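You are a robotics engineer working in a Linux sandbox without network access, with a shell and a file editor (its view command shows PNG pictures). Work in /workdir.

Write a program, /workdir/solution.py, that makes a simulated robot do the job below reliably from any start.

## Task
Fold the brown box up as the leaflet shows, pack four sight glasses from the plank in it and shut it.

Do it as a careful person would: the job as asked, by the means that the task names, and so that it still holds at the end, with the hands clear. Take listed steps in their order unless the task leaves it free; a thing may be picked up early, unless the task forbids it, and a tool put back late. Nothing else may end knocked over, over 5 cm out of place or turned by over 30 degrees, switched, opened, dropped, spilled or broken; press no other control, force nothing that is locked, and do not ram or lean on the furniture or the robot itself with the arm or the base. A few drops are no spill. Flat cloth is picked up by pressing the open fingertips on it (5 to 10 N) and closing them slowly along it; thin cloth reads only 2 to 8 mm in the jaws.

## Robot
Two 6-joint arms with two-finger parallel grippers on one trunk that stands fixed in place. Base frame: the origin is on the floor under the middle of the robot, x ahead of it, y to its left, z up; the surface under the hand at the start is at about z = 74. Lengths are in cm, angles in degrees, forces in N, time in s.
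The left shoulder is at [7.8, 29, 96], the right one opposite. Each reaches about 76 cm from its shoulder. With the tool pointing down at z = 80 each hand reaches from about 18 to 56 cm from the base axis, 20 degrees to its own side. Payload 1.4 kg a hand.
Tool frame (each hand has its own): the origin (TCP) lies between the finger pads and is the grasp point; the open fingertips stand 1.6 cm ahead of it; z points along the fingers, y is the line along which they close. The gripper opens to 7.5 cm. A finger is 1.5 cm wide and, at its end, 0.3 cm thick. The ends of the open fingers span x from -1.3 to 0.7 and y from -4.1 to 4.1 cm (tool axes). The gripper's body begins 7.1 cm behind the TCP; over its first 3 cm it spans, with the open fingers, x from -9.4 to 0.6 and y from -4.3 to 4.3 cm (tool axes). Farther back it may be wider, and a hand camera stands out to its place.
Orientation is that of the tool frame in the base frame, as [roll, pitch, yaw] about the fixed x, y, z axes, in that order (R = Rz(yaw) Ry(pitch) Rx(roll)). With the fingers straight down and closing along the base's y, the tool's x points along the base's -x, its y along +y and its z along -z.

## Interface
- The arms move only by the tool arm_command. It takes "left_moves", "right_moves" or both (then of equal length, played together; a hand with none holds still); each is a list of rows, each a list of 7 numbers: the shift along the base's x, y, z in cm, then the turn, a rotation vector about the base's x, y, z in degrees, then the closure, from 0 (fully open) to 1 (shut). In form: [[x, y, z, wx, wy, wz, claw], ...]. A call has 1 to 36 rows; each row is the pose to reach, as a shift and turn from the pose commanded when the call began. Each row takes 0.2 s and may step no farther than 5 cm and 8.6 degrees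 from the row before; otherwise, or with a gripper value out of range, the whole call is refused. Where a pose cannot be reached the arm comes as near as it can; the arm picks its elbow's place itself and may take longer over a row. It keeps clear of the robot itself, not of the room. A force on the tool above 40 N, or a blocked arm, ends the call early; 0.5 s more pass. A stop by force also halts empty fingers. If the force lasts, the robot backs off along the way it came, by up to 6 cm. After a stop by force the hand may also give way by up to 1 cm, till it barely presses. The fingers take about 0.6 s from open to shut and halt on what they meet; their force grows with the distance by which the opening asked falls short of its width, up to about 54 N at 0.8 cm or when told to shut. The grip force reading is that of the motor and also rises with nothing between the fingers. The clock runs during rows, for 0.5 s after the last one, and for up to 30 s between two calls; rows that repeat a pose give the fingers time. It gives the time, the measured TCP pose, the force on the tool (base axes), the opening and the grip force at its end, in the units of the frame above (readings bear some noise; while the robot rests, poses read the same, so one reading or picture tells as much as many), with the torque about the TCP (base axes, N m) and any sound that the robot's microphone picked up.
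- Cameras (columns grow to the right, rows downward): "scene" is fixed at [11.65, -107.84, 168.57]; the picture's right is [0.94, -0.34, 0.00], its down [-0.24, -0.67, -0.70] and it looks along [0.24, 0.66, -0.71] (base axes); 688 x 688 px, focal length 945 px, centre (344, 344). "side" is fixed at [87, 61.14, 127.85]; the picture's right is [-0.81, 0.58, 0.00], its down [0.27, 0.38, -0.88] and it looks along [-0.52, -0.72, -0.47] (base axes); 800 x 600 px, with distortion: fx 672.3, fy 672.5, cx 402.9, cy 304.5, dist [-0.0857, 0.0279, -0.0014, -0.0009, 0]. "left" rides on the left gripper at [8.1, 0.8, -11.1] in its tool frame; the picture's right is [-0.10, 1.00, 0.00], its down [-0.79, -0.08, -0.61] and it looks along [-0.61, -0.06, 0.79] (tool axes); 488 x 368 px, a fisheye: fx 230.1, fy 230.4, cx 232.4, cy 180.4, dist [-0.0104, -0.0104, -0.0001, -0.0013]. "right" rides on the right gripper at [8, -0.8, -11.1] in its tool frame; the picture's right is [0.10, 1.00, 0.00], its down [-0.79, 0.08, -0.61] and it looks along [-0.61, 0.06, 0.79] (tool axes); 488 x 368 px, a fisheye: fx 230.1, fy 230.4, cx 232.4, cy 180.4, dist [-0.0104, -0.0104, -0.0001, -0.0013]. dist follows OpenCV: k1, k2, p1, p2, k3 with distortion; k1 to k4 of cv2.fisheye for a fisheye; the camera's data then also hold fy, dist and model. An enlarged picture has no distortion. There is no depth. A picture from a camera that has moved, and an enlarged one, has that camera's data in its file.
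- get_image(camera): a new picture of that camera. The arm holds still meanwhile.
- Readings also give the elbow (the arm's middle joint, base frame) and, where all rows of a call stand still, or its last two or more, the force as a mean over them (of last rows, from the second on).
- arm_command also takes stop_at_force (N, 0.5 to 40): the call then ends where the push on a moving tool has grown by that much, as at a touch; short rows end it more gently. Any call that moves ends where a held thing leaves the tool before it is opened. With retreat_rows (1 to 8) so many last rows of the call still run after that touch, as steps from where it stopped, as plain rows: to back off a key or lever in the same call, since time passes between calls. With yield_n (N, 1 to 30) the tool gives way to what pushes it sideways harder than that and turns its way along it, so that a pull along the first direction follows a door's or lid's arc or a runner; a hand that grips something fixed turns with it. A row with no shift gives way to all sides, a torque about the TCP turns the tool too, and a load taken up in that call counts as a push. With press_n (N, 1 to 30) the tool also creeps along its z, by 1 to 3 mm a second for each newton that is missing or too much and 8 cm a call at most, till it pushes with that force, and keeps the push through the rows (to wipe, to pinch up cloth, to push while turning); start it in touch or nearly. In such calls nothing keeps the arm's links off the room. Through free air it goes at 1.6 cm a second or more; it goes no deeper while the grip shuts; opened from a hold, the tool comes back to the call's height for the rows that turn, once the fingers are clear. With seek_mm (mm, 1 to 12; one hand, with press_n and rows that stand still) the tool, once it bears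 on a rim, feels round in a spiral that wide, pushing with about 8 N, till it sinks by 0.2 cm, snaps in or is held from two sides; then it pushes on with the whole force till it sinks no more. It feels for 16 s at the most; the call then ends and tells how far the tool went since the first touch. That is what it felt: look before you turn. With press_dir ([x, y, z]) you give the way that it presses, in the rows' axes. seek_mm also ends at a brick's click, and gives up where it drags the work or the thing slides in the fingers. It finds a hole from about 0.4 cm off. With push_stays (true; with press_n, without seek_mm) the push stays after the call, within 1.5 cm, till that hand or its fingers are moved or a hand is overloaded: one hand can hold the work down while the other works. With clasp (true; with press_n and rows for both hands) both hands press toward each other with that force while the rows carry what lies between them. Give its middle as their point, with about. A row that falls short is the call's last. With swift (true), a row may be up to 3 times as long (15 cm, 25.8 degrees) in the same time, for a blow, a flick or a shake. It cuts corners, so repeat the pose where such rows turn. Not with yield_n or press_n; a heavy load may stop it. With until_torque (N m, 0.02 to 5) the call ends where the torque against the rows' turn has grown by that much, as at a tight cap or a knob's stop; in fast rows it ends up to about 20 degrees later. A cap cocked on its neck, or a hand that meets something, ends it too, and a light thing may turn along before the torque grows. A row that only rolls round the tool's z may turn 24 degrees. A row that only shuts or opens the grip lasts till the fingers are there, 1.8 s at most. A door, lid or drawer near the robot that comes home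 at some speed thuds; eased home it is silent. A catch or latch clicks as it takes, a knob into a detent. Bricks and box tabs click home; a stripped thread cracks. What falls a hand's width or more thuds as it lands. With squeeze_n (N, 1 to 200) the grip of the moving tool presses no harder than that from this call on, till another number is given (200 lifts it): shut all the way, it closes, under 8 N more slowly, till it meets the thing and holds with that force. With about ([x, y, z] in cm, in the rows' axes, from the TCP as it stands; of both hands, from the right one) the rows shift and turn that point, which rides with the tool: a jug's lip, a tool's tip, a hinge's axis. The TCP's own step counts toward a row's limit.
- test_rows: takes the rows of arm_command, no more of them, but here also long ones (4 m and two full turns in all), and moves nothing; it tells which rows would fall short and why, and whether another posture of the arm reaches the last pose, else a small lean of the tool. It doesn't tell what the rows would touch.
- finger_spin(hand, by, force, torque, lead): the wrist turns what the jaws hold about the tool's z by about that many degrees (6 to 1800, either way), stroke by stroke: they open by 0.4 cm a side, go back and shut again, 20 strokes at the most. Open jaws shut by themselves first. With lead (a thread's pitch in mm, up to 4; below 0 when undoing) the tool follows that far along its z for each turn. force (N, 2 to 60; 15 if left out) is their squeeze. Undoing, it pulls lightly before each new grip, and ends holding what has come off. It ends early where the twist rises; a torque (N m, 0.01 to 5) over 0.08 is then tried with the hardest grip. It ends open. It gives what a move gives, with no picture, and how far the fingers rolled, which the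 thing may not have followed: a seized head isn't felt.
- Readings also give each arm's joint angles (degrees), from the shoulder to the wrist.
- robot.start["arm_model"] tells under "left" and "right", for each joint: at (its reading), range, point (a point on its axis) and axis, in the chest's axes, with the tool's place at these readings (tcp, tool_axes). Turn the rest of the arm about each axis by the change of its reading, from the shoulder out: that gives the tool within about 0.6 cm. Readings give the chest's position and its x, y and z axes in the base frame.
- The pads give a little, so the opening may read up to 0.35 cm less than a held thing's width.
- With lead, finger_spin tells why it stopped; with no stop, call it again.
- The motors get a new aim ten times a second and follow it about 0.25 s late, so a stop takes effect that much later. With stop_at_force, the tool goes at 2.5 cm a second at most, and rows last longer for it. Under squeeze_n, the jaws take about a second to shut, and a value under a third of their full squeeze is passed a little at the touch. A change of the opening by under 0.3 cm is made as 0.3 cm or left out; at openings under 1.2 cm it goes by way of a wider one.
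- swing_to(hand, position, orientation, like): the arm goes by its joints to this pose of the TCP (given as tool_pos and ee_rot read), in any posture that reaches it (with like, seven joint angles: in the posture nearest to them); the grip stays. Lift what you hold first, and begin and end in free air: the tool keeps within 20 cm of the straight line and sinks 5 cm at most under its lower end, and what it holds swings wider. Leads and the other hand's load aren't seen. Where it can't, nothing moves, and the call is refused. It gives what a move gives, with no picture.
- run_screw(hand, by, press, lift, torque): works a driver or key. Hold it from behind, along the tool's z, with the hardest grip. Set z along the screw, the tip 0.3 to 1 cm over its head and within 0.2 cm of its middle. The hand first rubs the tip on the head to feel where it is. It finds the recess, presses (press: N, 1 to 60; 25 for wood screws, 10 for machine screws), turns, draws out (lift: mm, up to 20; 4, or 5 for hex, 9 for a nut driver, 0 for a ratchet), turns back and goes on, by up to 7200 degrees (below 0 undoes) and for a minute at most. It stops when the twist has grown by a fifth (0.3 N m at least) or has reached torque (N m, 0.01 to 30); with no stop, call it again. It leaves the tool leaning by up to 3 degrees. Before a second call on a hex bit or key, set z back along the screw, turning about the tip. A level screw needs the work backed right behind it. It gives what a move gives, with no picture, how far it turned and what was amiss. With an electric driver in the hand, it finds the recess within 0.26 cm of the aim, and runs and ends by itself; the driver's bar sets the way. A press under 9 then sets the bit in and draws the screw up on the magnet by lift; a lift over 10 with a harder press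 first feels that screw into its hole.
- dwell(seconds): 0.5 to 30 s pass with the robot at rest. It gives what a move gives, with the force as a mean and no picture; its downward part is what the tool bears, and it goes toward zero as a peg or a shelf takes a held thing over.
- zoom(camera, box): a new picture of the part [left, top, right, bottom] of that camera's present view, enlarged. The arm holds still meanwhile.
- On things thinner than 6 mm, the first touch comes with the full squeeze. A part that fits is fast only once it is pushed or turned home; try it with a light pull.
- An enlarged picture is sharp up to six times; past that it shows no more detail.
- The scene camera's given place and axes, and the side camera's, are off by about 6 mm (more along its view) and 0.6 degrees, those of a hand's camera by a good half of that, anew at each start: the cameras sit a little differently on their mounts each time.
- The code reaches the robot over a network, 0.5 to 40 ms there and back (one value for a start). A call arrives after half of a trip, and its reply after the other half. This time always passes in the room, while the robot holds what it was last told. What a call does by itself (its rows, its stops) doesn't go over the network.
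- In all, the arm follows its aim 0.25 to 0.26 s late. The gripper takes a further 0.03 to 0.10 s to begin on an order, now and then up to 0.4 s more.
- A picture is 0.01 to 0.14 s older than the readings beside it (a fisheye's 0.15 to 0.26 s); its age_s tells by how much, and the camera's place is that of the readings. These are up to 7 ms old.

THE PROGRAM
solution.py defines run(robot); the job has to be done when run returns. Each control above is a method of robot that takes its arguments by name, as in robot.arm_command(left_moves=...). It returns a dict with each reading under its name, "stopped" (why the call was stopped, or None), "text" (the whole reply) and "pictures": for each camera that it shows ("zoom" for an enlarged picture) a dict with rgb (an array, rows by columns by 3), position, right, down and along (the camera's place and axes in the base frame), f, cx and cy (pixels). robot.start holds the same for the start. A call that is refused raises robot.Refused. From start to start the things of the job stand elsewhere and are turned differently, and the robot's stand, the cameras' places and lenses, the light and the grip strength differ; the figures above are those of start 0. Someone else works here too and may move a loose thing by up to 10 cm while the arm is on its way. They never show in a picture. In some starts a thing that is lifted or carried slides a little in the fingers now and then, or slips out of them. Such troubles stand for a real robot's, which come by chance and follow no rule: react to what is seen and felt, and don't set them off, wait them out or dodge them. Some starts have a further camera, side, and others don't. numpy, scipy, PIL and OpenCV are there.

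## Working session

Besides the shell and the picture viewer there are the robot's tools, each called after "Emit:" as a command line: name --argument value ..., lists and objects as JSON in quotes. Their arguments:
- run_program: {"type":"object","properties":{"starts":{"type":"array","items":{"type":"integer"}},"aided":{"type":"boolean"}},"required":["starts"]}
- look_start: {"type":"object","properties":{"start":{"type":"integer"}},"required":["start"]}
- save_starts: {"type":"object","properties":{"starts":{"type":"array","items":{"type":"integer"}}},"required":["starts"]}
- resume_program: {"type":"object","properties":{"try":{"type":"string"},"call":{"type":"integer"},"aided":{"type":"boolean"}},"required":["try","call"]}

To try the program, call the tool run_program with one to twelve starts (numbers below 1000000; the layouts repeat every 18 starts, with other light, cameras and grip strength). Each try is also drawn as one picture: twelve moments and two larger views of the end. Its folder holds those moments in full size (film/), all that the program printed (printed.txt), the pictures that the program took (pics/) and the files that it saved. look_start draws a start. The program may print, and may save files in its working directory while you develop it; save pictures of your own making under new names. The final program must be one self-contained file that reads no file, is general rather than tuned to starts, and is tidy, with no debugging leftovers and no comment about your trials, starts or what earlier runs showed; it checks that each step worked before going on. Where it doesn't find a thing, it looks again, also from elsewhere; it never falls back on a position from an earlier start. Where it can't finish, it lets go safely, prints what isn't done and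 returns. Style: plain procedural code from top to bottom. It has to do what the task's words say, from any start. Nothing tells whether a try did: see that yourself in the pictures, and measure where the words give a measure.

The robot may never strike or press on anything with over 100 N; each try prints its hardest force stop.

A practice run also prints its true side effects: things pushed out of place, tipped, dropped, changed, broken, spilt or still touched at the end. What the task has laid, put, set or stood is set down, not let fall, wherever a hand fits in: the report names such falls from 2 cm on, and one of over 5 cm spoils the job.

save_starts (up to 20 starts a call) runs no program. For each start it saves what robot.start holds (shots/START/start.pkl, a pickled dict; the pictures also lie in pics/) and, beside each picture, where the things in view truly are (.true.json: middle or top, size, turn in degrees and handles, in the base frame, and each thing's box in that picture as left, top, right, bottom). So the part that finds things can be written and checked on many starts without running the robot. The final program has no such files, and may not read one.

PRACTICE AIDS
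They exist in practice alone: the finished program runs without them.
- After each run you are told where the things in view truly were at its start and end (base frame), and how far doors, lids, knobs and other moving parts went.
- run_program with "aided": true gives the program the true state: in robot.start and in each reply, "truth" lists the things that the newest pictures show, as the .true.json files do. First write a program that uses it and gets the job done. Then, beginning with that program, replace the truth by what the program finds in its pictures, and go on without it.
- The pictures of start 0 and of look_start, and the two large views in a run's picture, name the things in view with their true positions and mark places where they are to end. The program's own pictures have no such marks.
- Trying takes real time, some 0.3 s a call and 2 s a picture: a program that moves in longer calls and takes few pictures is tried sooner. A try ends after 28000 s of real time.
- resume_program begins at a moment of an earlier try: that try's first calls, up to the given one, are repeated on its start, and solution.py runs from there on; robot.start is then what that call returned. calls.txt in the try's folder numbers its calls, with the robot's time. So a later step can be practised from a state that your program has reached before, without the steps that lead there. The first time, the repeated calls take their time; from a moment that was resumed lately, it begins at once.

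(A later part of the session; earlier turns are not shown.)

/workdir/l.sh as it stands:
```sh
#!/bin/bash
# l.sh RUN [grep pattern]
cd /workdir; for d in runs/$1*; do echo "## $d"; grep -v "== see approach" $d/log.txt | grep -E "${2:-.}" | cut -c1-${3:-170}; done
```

```bash
cd /workdir && ./l.sh 089 | tail -26
```

```text
   r 0.19 -7.57 8.41 |e 0.2 -0.0 0.1 |r -1 -1 -0 |F -1 -3 1 | 0.0 37.5
== L40 40 #928 t1084 box 37.9 -11.5 -10 (e -0.31 -0.57 0.2) lid 34
   r -0.17 -5.36 8.84 |e -0.2 -0.0 -0.0 |r -1 0 -0 |F -1 -2 -0 | 0.0 37.6
== L55 55 #931 t1086 box 37.9 -11.5 -10 (e -0.31 -0.57 0.2) lid 52
   r -0.02 -2.43 9.13 |e -0.0 0.2 0.1 |r 1 0 -0 |F -2 -1 2 | 0.0 37.6
== L68 68 #934 t1088 box 37.9 -11.5 -11 (e -0.31 -0.57 1.2) lid 65
   r -0.07 0.07 8.30 |e -0.1 0.0 0.0 |r 0 0 -0 |F -1 -2 1 | 0.0 37.4
== L75 75 #937 t1090 box 37.9 -11.5 -11 (e -0.31 -0.57 1.2) lid 73
   r 0.06 1.00 7.33 |e 0.1 0.1 -0.0 |r 0 0 -0 |F -2 -0 2 | 0.0 37.3
== half #943 t1097 box 37.9 -11.5 -11 (e -0.31 -0.57 1.2) tk 70
   l -0.20 8.99 5.06 |e -0.2 0.7 -0.3 |r 2 -0 -1 |F -5 8 -3 | 0.0 40.8
   r 0.03 0.89 7.37 |e 0.0 -0.0 0.0 |r -0 0 -0 |F -2 -4 6 | 0.0 37.2
== guided #946 t1099 box 37.9 -11.5 -11 (e -0.31 -0.57 1.2) tk 110
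   l -0.22 6.94 5.12 |e -0.2 0.0 -0.2 |r 1 0 0 |F -4 4 -4 | 0.0 40.5
   r 0.02 0.97 7.53 |e 0.0 0.1 0.2 |r 0 1 -0 |F 1 -4 9 | 0.0 37.1
== L79 80 #949 t1101 box 37.9 -11.5 -11 (e -0.31 -0.57 1.2) bk 87 lid 81
   r -0.02 1.08 6.48 |e -0.0 -0.2 -0.2 |r -1 -0 -0 |F 1 -6 8 | 0.0 38.0
   l -0.10 6.92 5.14 |e -0.1 0.0 -0.2 |r 0 0 0 |F -1 7 -3 | 0.0 40.6
== entered 83 #952 t1102 box 37.9 -11.6 -11 (e -0.31 -0.47 1.2) lid 86 tk 106
   l 0.01 7.15 5.01 |e 0.0 -0.2 -0.2 |r -0 0 0 |F 1 4 -2 | 0.0 40.2
   r 0.04 1.55 6.00 |e 0.0 0.1 -0.2 |r -0 -0 -0 |F 1 -2 4 | 0.0 37.7
== off #954 t1105 box 37.8 -11.8 -11 (e -0.21 -0.27 1.2) tk 90
== pressed #959 t1110 box 37.8 -11.8 -11 (e -0.21 -0.27 1.2) bk 90 lid 92
   r -0.01 3.15 3.95 |e -0.1 0.1 -0.0 |r 0 0 0 |F 1 -2 18 | 0.0 37.7
== see shut_lid:1602 #966 t1130 box 37.8 -11.8 -11 (e -0.34 0.08 0.5) top 84(90) bk 87(90) tk 85(90)
-- shut_lid() done #966 t1130 cpu 2
```

```bash
cd /workdir; ls; wc -l p*.py; cat mk.py dbg.py l.sh dd.sh
```

```text
c1.py
c2.py
c3.py
c4.py
c5.py
cal.pkl
crop.py
dbg.py
dd.sh
dry.py
dry_extra.py
e1.py
flex.pkl
kin.py
l.sh
lg.py
log.pkl
log2.pkl
mk.py
mont.py
old
p1.py
p2.py
p3.py
p4.py
p5.py
p6.py
pics
rect.py
runs
shots
solution.py
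start0
t.py
view
x1.py
x2.py
x3.py
x4.py
  368 p1.py
  336 p2.py
  242 p3.py
  232 p4.py
  231 p5.py
  193 p6.py
 1602 total
#!/usr/bin/env python3
"""mk.py [-r checkpoint] [-x extra.py] step step ...   |   mk.py final"""
import sys,glob,base64,zlib,os
os.chdir('/workdir'); a=sys.argv[1:]
src=''.join(open(f).read() for f in sorted(glob.glob('p[1-9].py')))
if a!=['final']:
    res=None; extra=''
    while a and a[0] in ('-r','-x'):
        if a[0]=='-r':
            run,call=a[1].split('@'); f=glob.glob(f'runs/{run}*/cp{int(call):04d}_*')[0]; print(f); res=base64.b64encode(zlib.compress(open(f,'rb').read())).decode()
        else: extra+=open(a[1]).read()
        a=a[2:]
    src+=open('dbg.py').read()+extra+f'DEV={a!r}\nRESUME={res!r}\n'
if a==['final']: src=''.join(l for l in src.splitlines(True) if not l.rstrip().endswith('# dev'))
compile(src,'solution.py','exec'); open('solution.py','w').write(src)


# ================================================================================================ development hooks
import pickle, base64, zlib, time as _time, traceback, re as _re
np.set_printoptions(precision=2,suppress=True,linewidth=170)
NAMES={'left side':'far','right side':'near','left front ear':'far front ear','right front ear':'near front ear','left back ear':'far back ear','right back ear':'near back ear','front wall':'front','wall top':'top','inner wall':'inner','back wall':'back','lid':'lid','lid flap':'tuck','left lid wing':'far wing','right lid wing':'near wing'}
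ABBR={'far':'F','near':'N','far front ear':'Ffe','near front ear':'Nfe','far back ear':'Fbe','near back ear':'Nbe','front':'fr','top':'top','inner':'in','back':'bk','lid':'lid','tuck':'tk','far wing':'Fw','near wing':'Nw'}
D=SimpleNamespace(glasses=[],calls=0,T={},fresh={},looks=0,side=True,quiet=set(),last={})
def fs(v,n=1): return ' '.join(f'{x:.{n}f}' for x in v)
def where(): return ' '.join(f'{f.name}:{f.lineno}' for f in traceback.extract_stack() if 'solution' in f.filename and f.name not in ('where','move','move_hands','g','run','<lambda>'))
_print=print
def print(*a,**k):
    with open('log.txt','a') as f: _print(*a,**k,file=f)
class Spy:
    def __init__(s,robot): s.robot=robot; s.start=robot.start; s.Refused=robot.Refused
    def __getattr__(s,name):
        f=getattr(s.robot,name)
        def g(**k):
            D.calls+=1; r=f(**k)
            if name=='get_image':
                D.glasses=[t for t in r.get('truth') or [] if t['name']=='sight glass']
                for t in r.get('truth') or []: D.T[t['name'].replace('brown box ','')]={**t,'when':S.reading['time']}
            if name=='arm_command':
                if r['stopped']: print('   STOP',D.calls,r['stopped'][:60],where())
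                if r.get('heard'): print('   heard',r['heard'],where())
                for key in r:
                    if 'out of reach' in key: print('   SHORT',key,str(r[key])[:150],where())
            open('trace.txt','a').write(f"{D.calls} {name} {where()} "+(' | '.join(f"{h[0]} {fs(r[h+'_tool_pos'])} F {fs(r[h+'_contact_force'],0)} w {r[h+'_opening']} g {r[h+'_finger_force']}" for h in HANDS) if 'left_tool_pos' in r else '')+'\n')
            return r
        return g
def true_state(fresh=True):
    T={k:t for k,t in D.T.items() if not fresh or t['when']>=S.reading['time']-.01}; x={}
    if 'brown box' in T: t=T['brown box']; x.update(x=t['centre'][0],y=t['centre'][1],psi=t['yaw']%360-180,tilt=t['tilt'])
    for k,n in NAMES.items():
        if k in T: x[n]=T[k]['now']
    return x
def peek(tag,picture=True):
    if picture and D.T:
        try: S.robot.get_image(camera='side' if D.side else 'scene')
        except S.robot.Refused: D.side=False; S.robot.get_image(camera='scene')
    x=true_state(); o=[]
    if 'x' in x: o.append(f"box {x['x']} {x['y']} {x['psi']:.0f}"+(f" tilt {x['tilt']}" if x['tilt'] else f" (e {S.box['x']-x['x']:.2f} {S.box['y']-x['y']:.2f} {S.box['psi']-x['psi']:.1f})"))
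    for n,a in ABBR.items():
        if n in x and (abs(x[n]-D.last.get(n,0))>2.5 or (not picture and abs(x[n]-S.box[n])>6)):
            o.append(f'{a} {x[n]:.0f}'+(f'({S.box[n]:.0f})' if not picture else '')); D.last[n]=x[n]
    if not D.T: o.append(f"est {fs([S.box[k] for k in ('x','y','psi')])}")
    print('==',tag,f"#{D.calls} t{S.reading['time']:.0f}",*o)
def show(tag,h):
    B,o=box_frame(S.box); a=S.aim[h]
    print(f'  {tag} {h[0]}',fs(B.T@(here(h)-o),2),'|e',fs(B.T@(here(h)-a['p'])),'|r',fs(B.T@rotvec(pose(h)[1]@a['R'].T),0),'|F',fs(B.T@force(h),0),'|',opening(h),grip(h))
_look=look
def look(*names):
    views=_look(*names); D.looks+=1
    pickle.dump(dict(views=[(v['name'],v['picture']) for v in views],reading={k:v for k,v in S.reading.items() if k not in ('text','pictures','truth')},box=dict(S.box),error=S.error,true=true_state(),stale=true_state(False),T=D.T,glasses=D.glasses,where=where()),open(f'look{D.calls:04d}.pkl','wb'))
    return views
_see=see
def see(*a,**k):
    views=_see(*a,**k); peek('see '+where().split()[-2],False); return views
def checkpoint(tag):
    pickle.dump(({k:v for k,v in vars(S).items() if k not in ('robot','reading')},vars(D)),open(f'cp{D.calls:04d}_{tag}.pkl','wb'))
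def run(robot):
    begin(Spy(robot))
    if RESUME:
        s,d=pickle.loads(zlib.decompress(base64.b64decode(RESUME))); vars(S).update(s); vars(D).update(d)
    for step in DEV:
        t=_time.process_time()
        try: exec(step,globals())
        except Trouble as e:
            _print('TROUBLE',e); print('TROUBLE',e,[f'{f.name}:{f.lineno}' for f in traceback.extract_tb(e.__traceback__)][2:]); peek('end'); return
        print('--',step[:40],f"done #{D.calls} t{S.reading['time']:.0f} cpu {_time.process_time()-t:.0f}"); checkpoint(_re.sub(r'\W','',step)[:24])
def glass_truth(foot):
    g=[np.array(t['centre']) for t in D.glasses]
    if g: e=foot+UP-min(g,key=lambda x:norm(x-foot)); print('glass error',fs(e,2),end=' ')
#!/bin/bash
# l.sh RUN [grep pattern]
cd /workdir; for d in runs/$1*; do echo "## $d"; grep -v "== see approach" $d/log.txt | grep -E "${2:-.}" | cut -c1-${3:-170}; done
#!/bin/bash
export OMP_NUM_THREADS=1 OPENBLAS_NUM_THREADS=1; cd /workdir; s=$1; shift; n=$#; a="${@:1:$((n/2))}"; b="${@:$((n/2+1))}"
python3 dry.py "$s" $a > /tmp/d1 2>&1 & python3 dry.py "$s" $b > /tmp/d2 2>&1; wait; cat /tmp/d1 /tmp/d2 | cut -c1-330 | awk '/^ /{k=$1 $4; if(s[k]++<1) print; next} {delete s; print}'
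```

```bash
cd /workdir; cat p1.py p2.py
```

```text
"""Fold the mailer box, pack four sight glasses in it and shut it.

Lengths are in cm, angles in degrees and forces in N. A hand's place is that of the point midway between its
fingertips. The box frame stands on the table under the middle of the base: u runs along the front wall, away from
the robot, v points to the front wall and z up. Directions in the table's plane are azimuths: 0 is +u, 90 is +v.
"""
from itertools import product
from types import SimpleNamespace

import cv2
import numpy as np
from scipy.optimize import least_squares
from scipy.spatial import cKDTree
from scipy.spatial.distance import cdist
from scipy.spatial.transform import Rotation

TABLE = 74.0
OPEN = 7.5
EX, EY, UP = np.eye(3)
ZERO = np.zeros(3)
HANDS = ('left', 'right')
OTHER = {'left': 'right', 'right': 'left'}
S = SimpleNamespace()  # all that is known about the arms, the table and the box


class Trouble(Exception):
    """A step has not gone as it should."""


# ---------------------------------------------------------------------------------------------- vectors and turns

def sind(deg):
    return np.sin(np.radians(deg))


def cosd(deg):
    return np.cos(np.radians(deg))


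def norm(v):
    return np.linalg.norm(v, axis=-1)


def unit(v):
    return np.asarray(v, float) / norm(v)


def rot(axis, deg):
    """The turn about an axis by an angle, or by each of many."""
    x, y, z = unit(axis)
    K = np.array([[0, -z, y], [z, 0, -x], [-y, x, 0]])
    a = np.radians(deg)[..., None, None]
    return np.eye(3) + np.sin(a) * K + (1 - np.cos(a)) * (K @ K)


def rotvec(R):
    return Rotation.from_matrix(R).as_rotvec(degrees=True)


def from_rotvec(v):
    return Rotation.from_rotvec(v, degrees=True).as_matrix()


def tool(camera, *leans):
    """Fingers down with the camera's side at an azimuth; each (azimuth, angle) then swings the tips that way."""
    R = rot(UP, camera) @ np.diag([1., -1, -1])
    for toward, deg in leans:
        R = rot((sind(toward), -cosd(toward), 0), deg) @ R
    return R


# ------------------------------------------------------------------------------------------------ model of an arm

BASE = {'left': np.array([6., 30, 96]), 'right': np.array([6., -30, 96])}
UPPER_ARM, FOREARM, ELBOW_KINK = 26.4, np.hypot(24.5, 6), np.degrees(np.arctan2(6, 24.5))
LOWEST = np.array([-140, -88, ELBOW_KINK + 5, -88, -88, -118.])
HIGHEST = np.array([140, 118, 175, 88, 88, 118.])
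STIFFNESS = np.array([260, 470, 330, 16, 18, 13.])  # of the joints, N m per radian
FRICTION = np.array([0, 0, 0, .6, .55, .6])  # how far it keeps the joints behind their motors
FLIP = np.diag([-1., 1, -1])
CAPSULES = [  # link (hand, wrist, forearm, upper arm), both ends, radius, the share of the opening that it moves by
    (0, (-.2, 0, -.4), (-1.2, 0, -6.6), .5, .5),
    (0, (-.2, 0, -.4), (-1.2, 0, -6.6), .5, -.5),
    (0, (-.5, 0, -7.6), (-9.5, 0, -7.6), 1.2, 0),
    (0, (1, 3.9, -10.3), (-9.5, 4.2, -8.9), .6, 0),
    (0, (1, -3.9, -10.3), (-9.5, -4.2, -8.9), .6, 0),
    (0, (-4.4, 0, -11.6), (-4.4, 0, -18.2), 2.9, 0),
    (0, (-2, 0, -12.8), (9, 0, -13.6), 1.2, 0),
    (1, (0, 0, 0), (.5, 0, -7.9), 3.3, 0),
    (1, (2.6, 0, -5), (7.2, 0, -7.1), 3.3, 0),
    (2, (-24.5, 0, .5), (.5, 0, 0), 4.1, 0),
    (3, (0, 0, 0), (0, 0, -26), 4.5, 0)]
BALL_AT = np.vstack([np.linspace(c[1], c[2], 8) for c in CAPSULES])
BALL_LINK, BALL_RADIUS, BALL_SHARE = (np.repeat([c[i] for c in CAPSULES], 8) for i in (0, 3, 4))


def links(hand, q):
    """For joint angles: the fingertips' place, the tool's axes, the joints' places and axes, the links' axes."""
    q = np.asarray(q, float)
    plane = rot(UP, q[..., 0])
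    upper = plane @ rot(EY, q[..., 1])
    fore = plane @ rot(EY, q[..., 1] + q[..., 2] - 90)
    wrist = plane @ rot(EY, q[..., 1] + q[..., 2] + q[..., 3] - 180)
    R = wrist @ rot(EX, q[..., 4]) @ rot(UP, q[..., 5]) @ FLIP
    shoulder = BASE[hand] + 2 * plane[..., 0]
    elbow = shoulder + UPPER_ARM * upper[..., 2]
    bend = elbow + fore @ [24.5, 0, 6]
    centre = bend - 7.4 * wrist[..., 2]
    places = np.stack([shoulder - 2 * plane[..., 0], shoulder, elbow, bend, centre, centre], -2)
    axes = np.stack([plane[..., 2], plane[..., 1], plane[..., 1], plane[..., 1], wrist[..., 0], -R[..., 2]], -2)
    return centre + R @ [4.4, 0, 18.23], R, places, axes, (wrist, fore, upper)


def solve(hand, p, R, least_bend=12):
    """Joint angles for a pose. Beyond reach the elbow's angle falls under the straight arm's."""
    d = p - R @ [4.4, 0, 18.23] - BASE[hand]
    q1 = np.degrees(np.arctan2(d[..., 1], d[..., 0]))
    M = rot(UP, -q1) @ R @ FLIP
    pitch = np.degrees(np.arctan2(M[..., 0, 2], M[..., 2, 2]))
    q5 = -np.degrees(np.arcsin(np.clip(M[..., 1, 2], -1, 1)))
    q6 = np.degrees(np.arctan2(M[..., 1, 0], M[..., 1, 1]))
    r, z = norm(d[..., :2]) - 2 + 7.4 * sind(pitch), d[..., 2] + 7.4 * cosd(pitch)
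    c = (r * r + z * z - UPPER_ARM ** 2 - FOREARM ** 2) / (2 * UPPER_ARM * FOREARM)
    bend = np.degrees(np.arccos(np.clip(c, -1, 1)) - np.arccosh(np.maximum(c, 1)))
    b = np.maximum(bend, least_bend)
    q2 = np.degrees(np.arctan2(r, z) - np.arctan2(FOREARM * sind(b), UPPER_ARM + FOREARM * cosd(b)))
    return np.stack([q1, q2, bend + ELBOW_KINK, pitch - q2 - b - ELBOW_KINK + 180, q5, q6], -1)


def motors_for(hand, p, R):
    """The motors' angles that truly bring the hand to a pose."""
    return solve(hand, p - S.error[hand][6:9], R) - S.error[hand][:6]


def pose_at(hand, q):
    """Where the hand truly is with the motors at these angles."""
    p, R = links(hand, q + S.error[hand][:6])[:2]
    return p + S.error[hand][6:9], R


def balls(hand, q, w, truly=True):
    """Centres of the balls that fill the arm: as it truly stands, or as the robot believes."""
    error = S.error[hand] * truly
    p, R, places, _, (wrist, fore, upper) = links(hand, q + error[:6])
    frames = np.stack([R, wrist, fore, upper], -3)[..., BALL_LINK, :, :]
    origins = np.stack([p, places[..., 3, :], places[..., 3, :], places[..., 2, :]], -2)[..., BALL_LINK, :]
    return origins + np.einsum('...ij,...j->...i', frames, BALL_AT + w * BALL_SHARE[:, None] * EY) + error[6:9]


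def shelf_gap(points):
    """How far points are from the shelf that carries the arms."""
    return norm(np.maximum(np.abs(points - [4.1, 0, 82.3]) - [12.2, 43, 2.6], 0))


def reach_room(hand, q):
    """How far a posture is from the joints' stops, from the straight arm and from the robot's body."""
    stops = np.minimum(q - LOWEST, HIGHEST - q).min(-1)
    stretch = (q[..., 2] - ELBOW_KINK - 12 + min(0, S.error[hand][2])) / 3
    b, radius = balls(hand, q, 0, False)[..., BALL_LINK < 2, :], BALL_RADIUS[BALL_LINK < 2]
    shelf = shelf_gap(b) - radius
    column = norm(b[..., :2] - BASE[hand][:2]) - radius - 4
    return np.minimum(np.minimum(stops, stretch), np.minimum(shelf, column).min(-1))


def arm_gap(hand, q, w):
    """The gap to the other arm."""
    other, gaps = OTHER[hand], []
    for truly in (True, False):
        mine = balls(hand, q, w, truly)
        d = cdist(mine.reshape(-1, 3), balls(other, S.motors[other], opening(other), truly)) - BALL_RADIUS
        gaps.append((d.min(1).reshape(mine.shape[:-1]) - BALL_RADIUS).min(-1))
    return np.minimum(*gaps)


# ------------------------------------------------------------------------------------------------------- readings

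def read_pose(hand, reading):
    R = Rotation.from_euler('xyz', reading[hand + '_ee_rot'], degrees=True).as_matrix()
    return np.array(reading[hand + '_tool_pos']) + 1.6 * R[:, 2], R


def pose(hand):
    return pose_at(hand, solve(hand, *read_pose(hand, S.reading), 0))


def here(hand):
    """Where the point of the tool that is being steered has got to."""
    p, R = pose(hand)
    return p + R @ S.aim[hand]['at']


def force(hand):
    return np.array(S.reading[hand + '_contact_force'])


def load_centre(hand):
    """Where the table bears the hand, from between its fingertips."""
    moment = 100 * np.array(S.reading[hand + '_moment']) + np.cross(-1.6 * pose(hand)[1][:, 2], force(hand))
    return np.cross(UP, moment) / max(5, force(hand)[2])


def opening(hand):
    return S.reading[hand + '_opening']


def grip(hand):
    return S.reading[hand + '_finger_force']


# --------------------------------------------------------------------------------------------------------- motion
# An aim is a dict: the point `at` of the tool is to be at p, with the tool's axes R and the opening w, while the
# force F acts on it. `bias` is what the joints are given on top to overcome their friction. A waypoint holds the
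# entries that change, and may ask for at least n rows.

STILL = dict(n=2)  # a waypoint that lets the joints settle


def take_over(hand, w):
    """Go on from where the hand is, as the robot does after a stop."""
    S.sent[hand] = read_pose(hand, S.reading)
    S.motors[hand] = solve(hand, *S.sent[hand], 0)
    S.lead[hand] = S.motors[hand], np.zeros(6)
    at = S.aim[hand]['at'] if hand in S.aim else ZERO
    p, R = pose(hand)
    S.aim[hand] = dict(p=p + R @ at, R=R, w=w, F=ZERO, at=at, bias=np.zeros(6))


def steer_by(hand, at):
    aim = S.aim[hand]
    S.aim[hand] = dict(aim, p=aim['p'] + aim['R'] @ (at - aim['at']), at=at)


def command_for(hand, aim):
    """The motors' angles for an aim, allowing for the joints' give under its force."""
    q = motors_for(hand, aim['p'] - aim['R'] @ aim['at'], aim['R'])
    q[2] = max(q[2], ELBOW_KINK + 12 - S.error[hand][2])
    places, axes = links(hand, q)[2:4]
    torque = np.sum(axes * np.cross((aim['p'] - places) / 100, aim['F']), 1)
    return q - np.degrees(torque / STIFFNESS) + aim['bias']


def overcome_friction(hand, q):
    """Lead each joint by what its friction takes, in the way that it last moved."""
    before, lead = S.lead[hand]
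    S.lead[hand] = q, np.clip(lead + 4 * (q - before), -FRICTION, FRICTION)
    return np.clip(q + S.lead[hand][1], LOWEST + .3, HIGHEST - .3)


def strides(a, b, step, turn):
    """How many rows it takes from one pose to another."""
    return int(np.ceil(max(norm(b[0] - a[0]) / step, norm(rotvec(b[1] @ a[1].T)) / turn, 1e-3)))


def aims_through(hand, waypoints, step, turn):
    aims, a = [], S.aim[hand]
    for waypoint in waypoints:
        b = {key: waypoint.get(key, a[key]) for key in a}
        n = max(waypoint.get('n', 1), strides(*(links(hand, command_for(hand, x)) for x in (a, b)), step, turn))
        for t in np.arange(1, n + 1) / n:
            aim = {key: a[key] + t * (b[key] - a[key]) for key in a}
            aims.append(dict(aim, R=from_rotvec(t * rotvec(b['R'] @ a['R'].T)) @ a['R']))
        a = b
    return aims


def move_hands(waypoints, step=3.5, turn=7.5, **options):
    """Take one hand or both through waypoints. Tells whether they got through without a stop by force."""
    aims = {hand: aims_through(hand, ways, step, turn) for hand, ways in waypoints.items()}
    rows, last = [], {hand: S.motors[hand] for hand in aims}
    for i in range(max(map(len, aims.values()))):
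        aim = {hand: aims[hand][min(i, len(aims[hand]) - 1)] for hand in aims}
        q = {hand: overcome_friction(hand, command_for(hand, aim[hand])) for hand in aims}
        n = max(strides(links(hand, last[hand]), links(hand, q[hand]), 4.5, 8.45) for hand in aims)
        n += n > 1
        rows += [{hand: (aim[hand], last[hand] + (q[hand] - last[hand]) * k / n) for hand in aims}
                 for k in range(1, n + 1)]
        last = q
    while rows:
        batch, moves = rows[:36], {}
        for hand in aims:
            (p0, R0), (p, R) = S.sent[hand], links(hand, [row[hand][1] for row in batch])[:2]
            claw = [np.clip(1 - row[hand][0]['w'] / OPEN, 0, 1) for row in batch]
            shift = p - p0 - 1.6 * (R[..., 2] - R0[:, 2])
            moves[hand + '_moves'] = np.c_[shift, rotvec(R @ R0.T), claw].tolist()
        S.reading = S.robot.arm_command(**moves, **options)
        S.heard += str(S.reading.get('heard', ''))
        for hand in aims:
            S.aim[hand], S.motors[hand] = batch[-1][hand]
            S.sent[hand] = links(hand, S.motors[hand])[:2]
        stopped = S.reading['stopped'] or ''
        fell_short = any('out of reach' in key for key in S.reading)
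        if stopped or fell_short:
            for hand in HANDS if 'limit' in stopped else aims:
                take_over(hand, S.aim[hand]['w'])
            if fell_short:
                raise Trouble('an arm could not get where it was sent')
            if 'left the tool' not in stopped:
                return False
            done = int(stopped.split('row ')[1].split()[0]) - 1
            rest = {hand: [row[hand][0] for row in rows[done:]] for hand in aims}
            return move_hands(rest, 4.4, 8.4, **options)
        rows = rows[36:]
    return True


def move(hand, *waypoints, **options):
    return move_hands({hand: waypoints}, **options)


def wait(seconds):
    S.reading = S.robot.dwell(seconds=seconds)
    S.heard += str(S.reading.get('heard', ''))


def trim(hand, tries=3):
    """Take out what sag and friction leave between the hand and its aim."""
    for _ in range(tries):
        aim = S.aim[hand]
        if norm(here(hand) - aim['p']) < .15:
            return
        short = motors_for(hand, aim['p'] - aim['R'] @ aim['at'], aim['R']) - motors_for(hand, *pose(hand))
        move(hand, dict(bias=np.clip(aim['bias'] + np.clip(short, -3, 3), -5, 5)))


def touch_down(hand):
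    """Sink in small steps till something bears the hand."""
    before = force(hand)[2]
    for _ in range(14):
        move(hand, dict(p=S.aim[hand]['p'] - .2 * UP))
        if force(hand)[2] - before > 4 and here(hand)[2] - S.aim[hand]['p'][2] > .05:
            return
    raise Trouble('the hand found nothing to bear on')


def press(hand, newtons, tries=4):
    """Press down with this force where the hand stands."""
    move(hand, dict(p=here(hand), F=newtons * UP, n=3))
    for _ in range(tries):
        missing = newtons * UP - force(hand)
        if norm(missing) < 2.5:
            return
        move(hand, dict(p=here(hand), F=S.aim[hand]['F'] + .6 * missing, n=2))


def keep_pressing(hand, newtons):
    """The force to ask for next so that the hand goes on pressing down this hard."""
    return S.aim[hand]['F'] + .7 * (newtons - force(hand)[2]) * UP


def land(hand, p, R, at=ZERO, high=4):
    """Set a point of the open hand down on p."""
    move(hand, dict(p=p + high * UP, R=R, w=OPEN, F=ZERO, at=at), STILL)
    trim(hand, 1)
    move(hand, dict(p=p + .8 * UP), STILL, step=1.5)
    trim(hand, 2)
    touch_down(hand)


def lift(hand, height=8):
    """Stop pressing and rise till the fingertips are this high over the table."""
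    steer_by(hand, ZERO)
    p = S.aim[hand]['p']
    move(hand, dict(F=ZERO), dict(p=p + max(0, TABLE + height - p[2]) * UP, bias=np.zeros(6)))


def let_go(hand, w=4.):
    move(hand, dict(p=here(hand), w=w, F=ZERO, n=3), squeeze_n=200)
    lift(hand)


# ----------------------------------------------------------------------------------------------- model of the box
< truncated lines 372-389 >
...r name, parent, crease, way, outline in (
                (side, 'base', (8.25, 0), (s, 0), [(8.25, -8.35), (12.48, -8.35), (12.48, 8.35), (8.25, 8.35)]),
                (side + ' front ear', side, (0, 8.33), (0, 1),
                 [(8.45, 8.33), (12.3, 8.33), (12.3, 11.9), (11.3, 13.9), (8.45, 13.9)]),
                (side + ' back ear', side, (0, -8.33), (0, -1),
                 [(8.45, -13.4), (11.3, -13.4), (12.3, -11.6), (12.3, -8.33), (8.45, -8.33)]),
                (side + ' wing', 'lid', (7.78, 0), (s, 0),
                 [(7.78, -28.7), (11.2, -27.4), (11.2, -17.7), (10.3, -15), (7.78, -13.65)])):
            panels[name] = parent, (s * crease[0], crease[1]), way, [(s * u, v) for u, v in outline][::s]
    return panels


def rim_points():
    """Points along both faces of all panels' edges, the edges' directions there, and the panels' numbers."""
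    rows = []
    for i, (_, _, _, outline) in enumerate(PANELS.values()):
        for a, b in zip(np.array(outline), np.roll(outline, -1, 0)):
            n = max(2, int(norm(b - a) / .45))
            rows += [[*(a + (k + .5) / n * (b - a)), z, *unit(b - a), 0, i] for z in (0, CARD) for k in range(n)]
    rows = np.array(rows)
    return rows[:, :3], rows[:, 3:6], rows[:, 6].astype(int)


def face_points():
    """Points spread evenly over all panels, and the panels' numbers."""
    rows = np.array([(u, v, CARD / 2, i) for i, panel in enumerate(PANELS.values())
                     for u, v in product(np.arange(-12, 12.1, 1.2), np.arange(-32.5, 18, 1.2))
                     if cv2.pointPolygonTest(np.float32(panel[3]), (u, v), False) >= 0])
    return rows[:, :3], rows[:, 3].astype(int)


CARD = .3
SIDES = {1: 'far', -1: 'near'}
PANELS = die_cut()
RIM, RIM_WAY, RIM_PANEL = rim_points()
FACE, FACE_PANEL = face_points()


def box_frame(box):
    return (rot(UP, box['psi']) @ rot(EX, -box['pitch']) @ rot(EY, box['roll']),
            np.array([box['x'], box['y'], TABLE + box['z']]))


def frame_numbers(B, origin):
    """The entries of a state that put the box frame there."""
    psi, tip, roll = Rotation.from_matrix(B).as_euler('ZXY', degrees=True)
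    return dict(x=origin[0], y=origin[1], z=origin[2] - TABLE, psi=psi, pitch=-tip, roll=roll)


def panel_frames(box):
    """For each panel the turn and shift that take it from the flat drawing to its place in the room."""
    frames = {None: box_frame(box)}
    for name, (parent, crease, way, _) in PANELS.items():
        R, t = frames[parent]
        if box.get(name):
            Q, a = rot((way[1], -way[0], 0), box[name]), np.array([*crease, CARD / 2])
            R, t = R @ Q, t + R @ (a - Q @ a)
        frames[name] = R, t
    del frames[None]
    return frames


def in_room(box, points, panels):
    R, t = map(np.array, zip(*panel_frames(box).values()))
    return np.einsum('nij,nj->ni', R[panels], points) + t[panels]


def point(u, v, z):
    B, origin = box_frame(S.box)
    return origin + B @ [u, v, z]


def vector(u, v, z):
    return box_frame(S.box)[0] @ [u, v, z]


def facing(camera, *leans):
    return box_frame(S.box)[0] @ tool(camera, *leans)


# ------------------------------------------------------------------------------------------------------- pictures

def true_camera(name, picture, read, error):
    """A camera's place and axes, given how far the arm and the camera's mount are off."""
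    position, axes = picture['position'], np.c_[picture['right'], picture['down'], picture['along']]
    if name not in HANDS:
        return position + error[9:12], from_rotvec(error[12:]) @ axes
    p, R = links(name, solve(name, *read, 0) + error[:6])[:2]
    on_tool = read[1].T @ (position - read[0]) + error[9:12]
    return p + error[6:9] + R @ on_tool, R @ from_rotvec(error[12:]) @ read[1].T @ axes


def to_pixels(view, camera, points):
    x, y, z = np.moveaxis((points - camera[0]) @ camera[1], -1, 0)
    lens = view['picture']
    if lens.get('model') == 'fisheye':
        r = np.hypot(x, y) + 1e-9
        angle = np.minimum(np.arctan2(r, z), 1.7)
        scale = angle * np.polyval([*lens['dist'][::-1], 1], angle * angle) / r
    else:
        scale = 1 / np.maximum(z, 1e-3)
    return np.stack([lens['cx'] + lens['f'] * x * scale, lens['cy'] + lens.get('fy', lens['f']) * y * scale], -1)


def sample(image, pixels):
    flat = np.clip(pixels, -9, 9999).reshape(-1, 1, 2).astype(np.float32) - .5
    parts = [cv2.remap(image, flat[i:i + 30000], None, cv2.INTER_LINEAR) for i in range(0, len(flat), 30000)]
    return np.concatenate(parts).reshape(pixels.shape[:-1])


def blur(image, sigma):
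    return cv2.GaussianBlur(image.astype(np.float32), (0, 0), sigma)


TABLE_COLOUR = np.array([64, 85, 69])  # in white light


def make_view(name, picture, reading):
    """A picture with its camera and with maps of what looks like card, table, robot, glass and cut edge."""
    rgb = blur(picture['rgb'], .7)
    r, g, b = np.moveaxis(rgb, -1, 0)
    green = (g > 1.1 * r) & (g > 1.04 * b) & (g > 25)
    if green.sum() > 2000:
        S.gain[name] = TABLE_COLOUR / np.median(rgb[green], 0)
    r, g, b = np.moveaxis(rgb * S.gain.get(name, 1), -1, 0)
    red, yellow, light = (r - g) / (r + g + 12), (g - b) / (g + b + 12), (r + g + b) / 3
    brown = np.minimum(red / .08, yellow / .11) * (yellow < .35)
    colour = np.hypot(red, yellow)
    blind = (colour < .075) & (light < 100) | (light < 16)
    grain = blur(np.abs(light - blur(light, 1.5)), 1) / (blur(light, 3) + 20)
    read = read_pose(name, reading) if name in HANDS else None
    return dict(name=name, picture=picture, read=read, camera=true_camera(name, picture, read, S.error[name]),
                brown=brown, colour=colour, blind=np.float32(blind), table=np.float32((red < -.07) & (yellow > 0)),
                card=np.float32(np.where(blind, 0, np.where(brown > .55, 1, -1))),
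                blue=np.clip((b - r) / 100, 0, 1) * (b > g + 8), cut=grain * (blur(brown > .55, 2) > .5))


def look(*names):
    """Views from cameras, once the arms have come to rest."""
    wait(.5)
    return [make_view(name, S.robot.get_image(camera=name)['pictures'][name], S.reading) for name in names]


# ------------------------------------------------------------------------------- fitting the model to the pictures

def nudged(view, box):
    """The camera of a view with the small errors that a fit has allowed it."""
    d = [box.get((id(view), i), 0) for i in range(6)]
    return view['camera'][0] + d[:3], from_rotvec(d[3:]) @ view['camera'][1]


def silhouette(view, pixels, scale, with_edges):
    mask = np.zeros(np.multiply(view['brown'].shape, scale), np.uint8)
    corners = np.int32(np.round((scale * np.clip(pixels, -3000, 3000) - .5) * 16))
    for i in range(len(PANELS)):
        low, high = (corners[(RIM_PANEL == i) & (RIM[:, 2] == z)] for z in (0, CARD))
        cv2.fillPoly(mask, [low], 1, shift=4)
        cv2.fillPoly(mask, [high], 1, shift=4)
        for quad in np.stack([low, high, np.roll(high, 1, 0), np.roll(low, 1, 0)], 1) if with_edges else ():
            cv2.fillConvexPoly(mask, quad, 1, shift=4)
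    return mask.astype(np.float32)


def cover(views, box):
    """The area of card that the model covers in the views, less the area of other things."""
    rim = in_room(box, RIM, RIM_PANEL)
    return sum((silhouette(v, to_pixels(v, v['camera'], rim), 1, False) * v['card']).sum() for v in views)


def outline(view, box):
    """The rim points on the model's silhouette: their numbers, pixels and outward normals."""
    camera = nudged(view, box)
    pixels = to_pixels(view, camera, in_room(box, RIM, RIM_PANEL))
    along = to_pixels(view, camera, in_room(box, RIM + .2 * RIM_WAY, RIM_PANEL)) - pixels
    normal = along[:, ::-1] * [1, -1] / (norm(along)[:, None] + 1e-9)
    probes = pixels[:, None] + normal[:, None] * np.array([-4, -1.2, 1.2, 4])[:, None]
    inside = sample(silhouette(view, pixels, 2, True), 2 * probes) > .5
    side = 1 * (inside[:, 1] & ~inside[:, 2] & ~inside[:, 3]) - (inside[:, 2] & ~inside[:, 1] & ~inside[:, 0])
    shown = (pixels > 3).all(1) & (pixels < np.array(view['brown'].shape[::-1]) - 3).all(1)
    i = np.flatnonzero((side != 0) & shown & (norm(along) > .25))
    return i, pixels[i], normal[i] * side[i, None]


def card_edges(view, pixels, normals, reach):
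    """Whether the card ends within reach along each normal, and where."""
    steps = np.arange(-reach - 3, reach + 3.6, .5)
    probes = pixels[:, None] + normals[:, None] * steps[:, None]
    brown, blind = sample(view['brown'], probes), sample(view['blind'], probes)
    j = np.arange(6, len(steps) - 7)
    inside, outside = np.maximum(brown[:, j - 3], brown[:, j - 5]), np.minimum(brown[:, j + 4], brown[:, j + 6])
    middle = (np.minimum(inside, 1.1) + outside) / 2
    ends = (inside > .7) & (outside < .45) & (brown[:, j] >= middle) & (brown[:, j + 1] < middle)
    ends &= np.minimum(blind[:, j + 4], blind[:, j + 7]) < .5
    at = steps[j] + .5 * (brown[:, j] - middle) / np.maximum(brown[:, j] - brown[:, j + 1], 1e-6)
    nearest = np.argmin(np.where(ends, np.abs(steps[j]), 1e3), 1)
    return ends.any(1), at[np.arange(len(pixels)), nearest]


def fit(views, box, spread, reaches=(14, 8, 5, 3, 3)):
    """Change the state, within its spread, till its silhouette lies on the card's edges.

    Gives the state, the covariance of the entries in `spread`, and whether the views bear the state out.
    """
    spreads = {**spread, **{(id(v), i): .08 if i < 3 else .25 for v in views for i in range(6)}}
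    names, sigma = list(spreads), np.array(list(spreads.values()), float)
    start = np.array([box.get(name, 0.) for name in names])
    values, firmness = start, np.diag(sigma ** -2)

    def state(values):
        return {**box, **dict(zip(names, values))}

    def misfit(values):
        x = state(values)
        return np.concatenate([np.sum((to_pixels(v, nudged(v, x), in_room(x, RIM[i], RIM_PANEL[i])) - to) * n, 1)
                               for v, i, to, n in found])

    for reach in reaches:
        found = []
        for view in views:
            i, pixels, normals = outline(view, state(values))
            if len(i):
                ok, at = card_edges(view, pixels, normals, reach)
                found.append((view, i[ok], (pixels + at[:, None] * normals)[ok], normals[ok]))
        if sum(len(f[1]) for f in found) < 10:
            break
        off = misfit(values)
        J = np.array([misfit(values + .05 * e) - off for e in np.eye(len(names))]).T / .05
        change, scale = np.zeros(len(names)), max(.6, reach / 4)
        for _ in range(5):
            weight = (1 + ((off + J @ change) / scale) ** 2) ** -2 / (2 * scale) ** 2
            firmness = J.T @ (J * weight[:, None]) + np.diag(sigma ** -2)
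            change = -np.linalg.solve(firmness, J.T @ (weight * off) + (values - start) / sigma ** 2)
        values = values + change
    good, bad = agreement(views, state(values))
    n = len(spread)
    return ({**box, **dict(zip(spread, values))}, np.linalg.inv(firmness)[:n, :n], good > 50 and bad < .2 * good)


def agreement(views, box):
    """How many points of the silhouette the views bear out, and how many they contradict."""
    good = bad = 0
    for view in views:
        i, pixels, normals = outline(view, box)
        if len(i):
            ok = card_edges(view, pixels, normals, 2)[0]
            probes = pixels + normals * np.array([-3, 3, 8, 14, 22])[:, None, None]
            table = sample(view['table'], probes) > .9
            wrong = table[0] | (sample(view['card'], probes[1]) > .9) & table[2:].any(0)
            good, bad = good + ok.sum(), bad + (wrong & ~ok).sum()
    return good, bad


def search(views, box, reach, turn):
    """States, the likeliest first, with the box shifted and turned on the table to where the views show card."""
    steps = np.linspace(-reach, reach, 2 * min(17, round(reach)) + 1)
    shifts = np.array([(x, y, 0) for x, y in product(steps, steps)])
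    found = []
    for psi in box['psi'] + np.arange(-turn, turn + 1, 5):
        points = in_room(dict(box, psi=psi), FACE[::4], FACE_PANEL[::4]) + shifts[:, None]
        score = sum(sample(v['card'], to_pixels(v, v['camera'], points)).sum(1) for v in views)
        x, y, _ = shifts[np.argmax(score)]
        found.append((score.max(), dict(box, x=box['x'] + x, y=box['y'] + y, psi=(psi + 180) % 360 - 180)))
    return [state for _, state in sorted(found, key=lambda f: -f[0])]


def measure(views, box, spread, ranges):
    """Fit the state after trying each of the given panels through its range of angles."""
    for name, angles in ranges.items():
        box = max((dict(box, **{name: angle}) for angle in angles), key=lambda x: cover(views, x))
    return fit(views, box, spread)


ON_TABLE = dict(x=2, y=2, psi=5)


def see(spread=None, ranges=None, cameras=HANDS):
    """Bring the box's state up to date. If it is not where it was, search for it with the scene camera too."""
    spread, ranges = {**ON_TABLE, **(spread or {})}, ranges or {}
    views = look(*cameras)
    box, _, sure = measure(views, S.box, spread, ranges)
    if not sure:
        views += look(*(name for name in (*HANDS, 'scene') if name not in cameras))
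        tries = [measure(views, x, spread, ranges) for x in [S.box] + search(views, S.box, 14, 25)[:3]]
        box, _, sure = max(tries, key=lambda t: (t[2], cover(views, t[0])))
    if not sure:
        raise Trouble('the box is not to be seen as it should be')
    S.box = box
    return views


def edge_angle(views, name, angles):
    """The angle at which a flap's rim lies on the ribbed cut edge of the card."""
    _, crease, way, _ = PANELS[name]
    i = (RIM_PANEL == list(PANELS).index(name)) & (RIM[:, 2] == 0) & ((RIM[:, :2] - crease) @ way > 1)
    rims = np.array([in_room(dict(S.box, **{name: a}), RIM[i] + CARD / 2 * UP, RIM_PANEL[i]) for a in angles])
    score = sum(np.minimum(sample(v['cut'], to_pixels(v, v['camera'], rims)), .06).mean(1) for v in views)
    return angles[np.argmax(score)]


GLASS_RADIUS, GLASS_HEIGHT, PLANK_HEIGHT = 2.6, 2., .8


def find_glasses(views, floor):
    """Middles of the blue rings that stand on something of this height."""
    xs, ys = np.arange(10, 75, .15), np.arange(-45, 50, .15)
    grid = np.stack(np.meshgrid(xs, ys, TABLE + floor + GLASS_HEIGHT, indexing='ij'), -1)[:, :, 0]
    r = np.hypot(*np.mgrid[-22:23, -22:23]) * .15
    ring, rest = np.abs(r - GLASS_RADIUS + .3) < .25, (np.abs(r - GLASS_RADIUS - .4) < .25) | (r < 1.3)
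    kernel = np.float32(ring / ring.sum() - rest / rest.sum())
    score = np.max([cv2.filter2D(sample(v['blue'], to_pixels(v, v['camera'], grid)), -1, kernel) for v in views], 0)
    glasses, least = [], max(.12, .45 * score.max())
    while score.max() > least:
        middle = grid[np.unravel_index(np.argmax(score), score.shape)]
        glasses.append(middle - GLASS_HEIGHT / 2 * UP)
        score[norm(grid - middle) < 1.8 * GLASS_RADIUS] = 0
    return glasses
```

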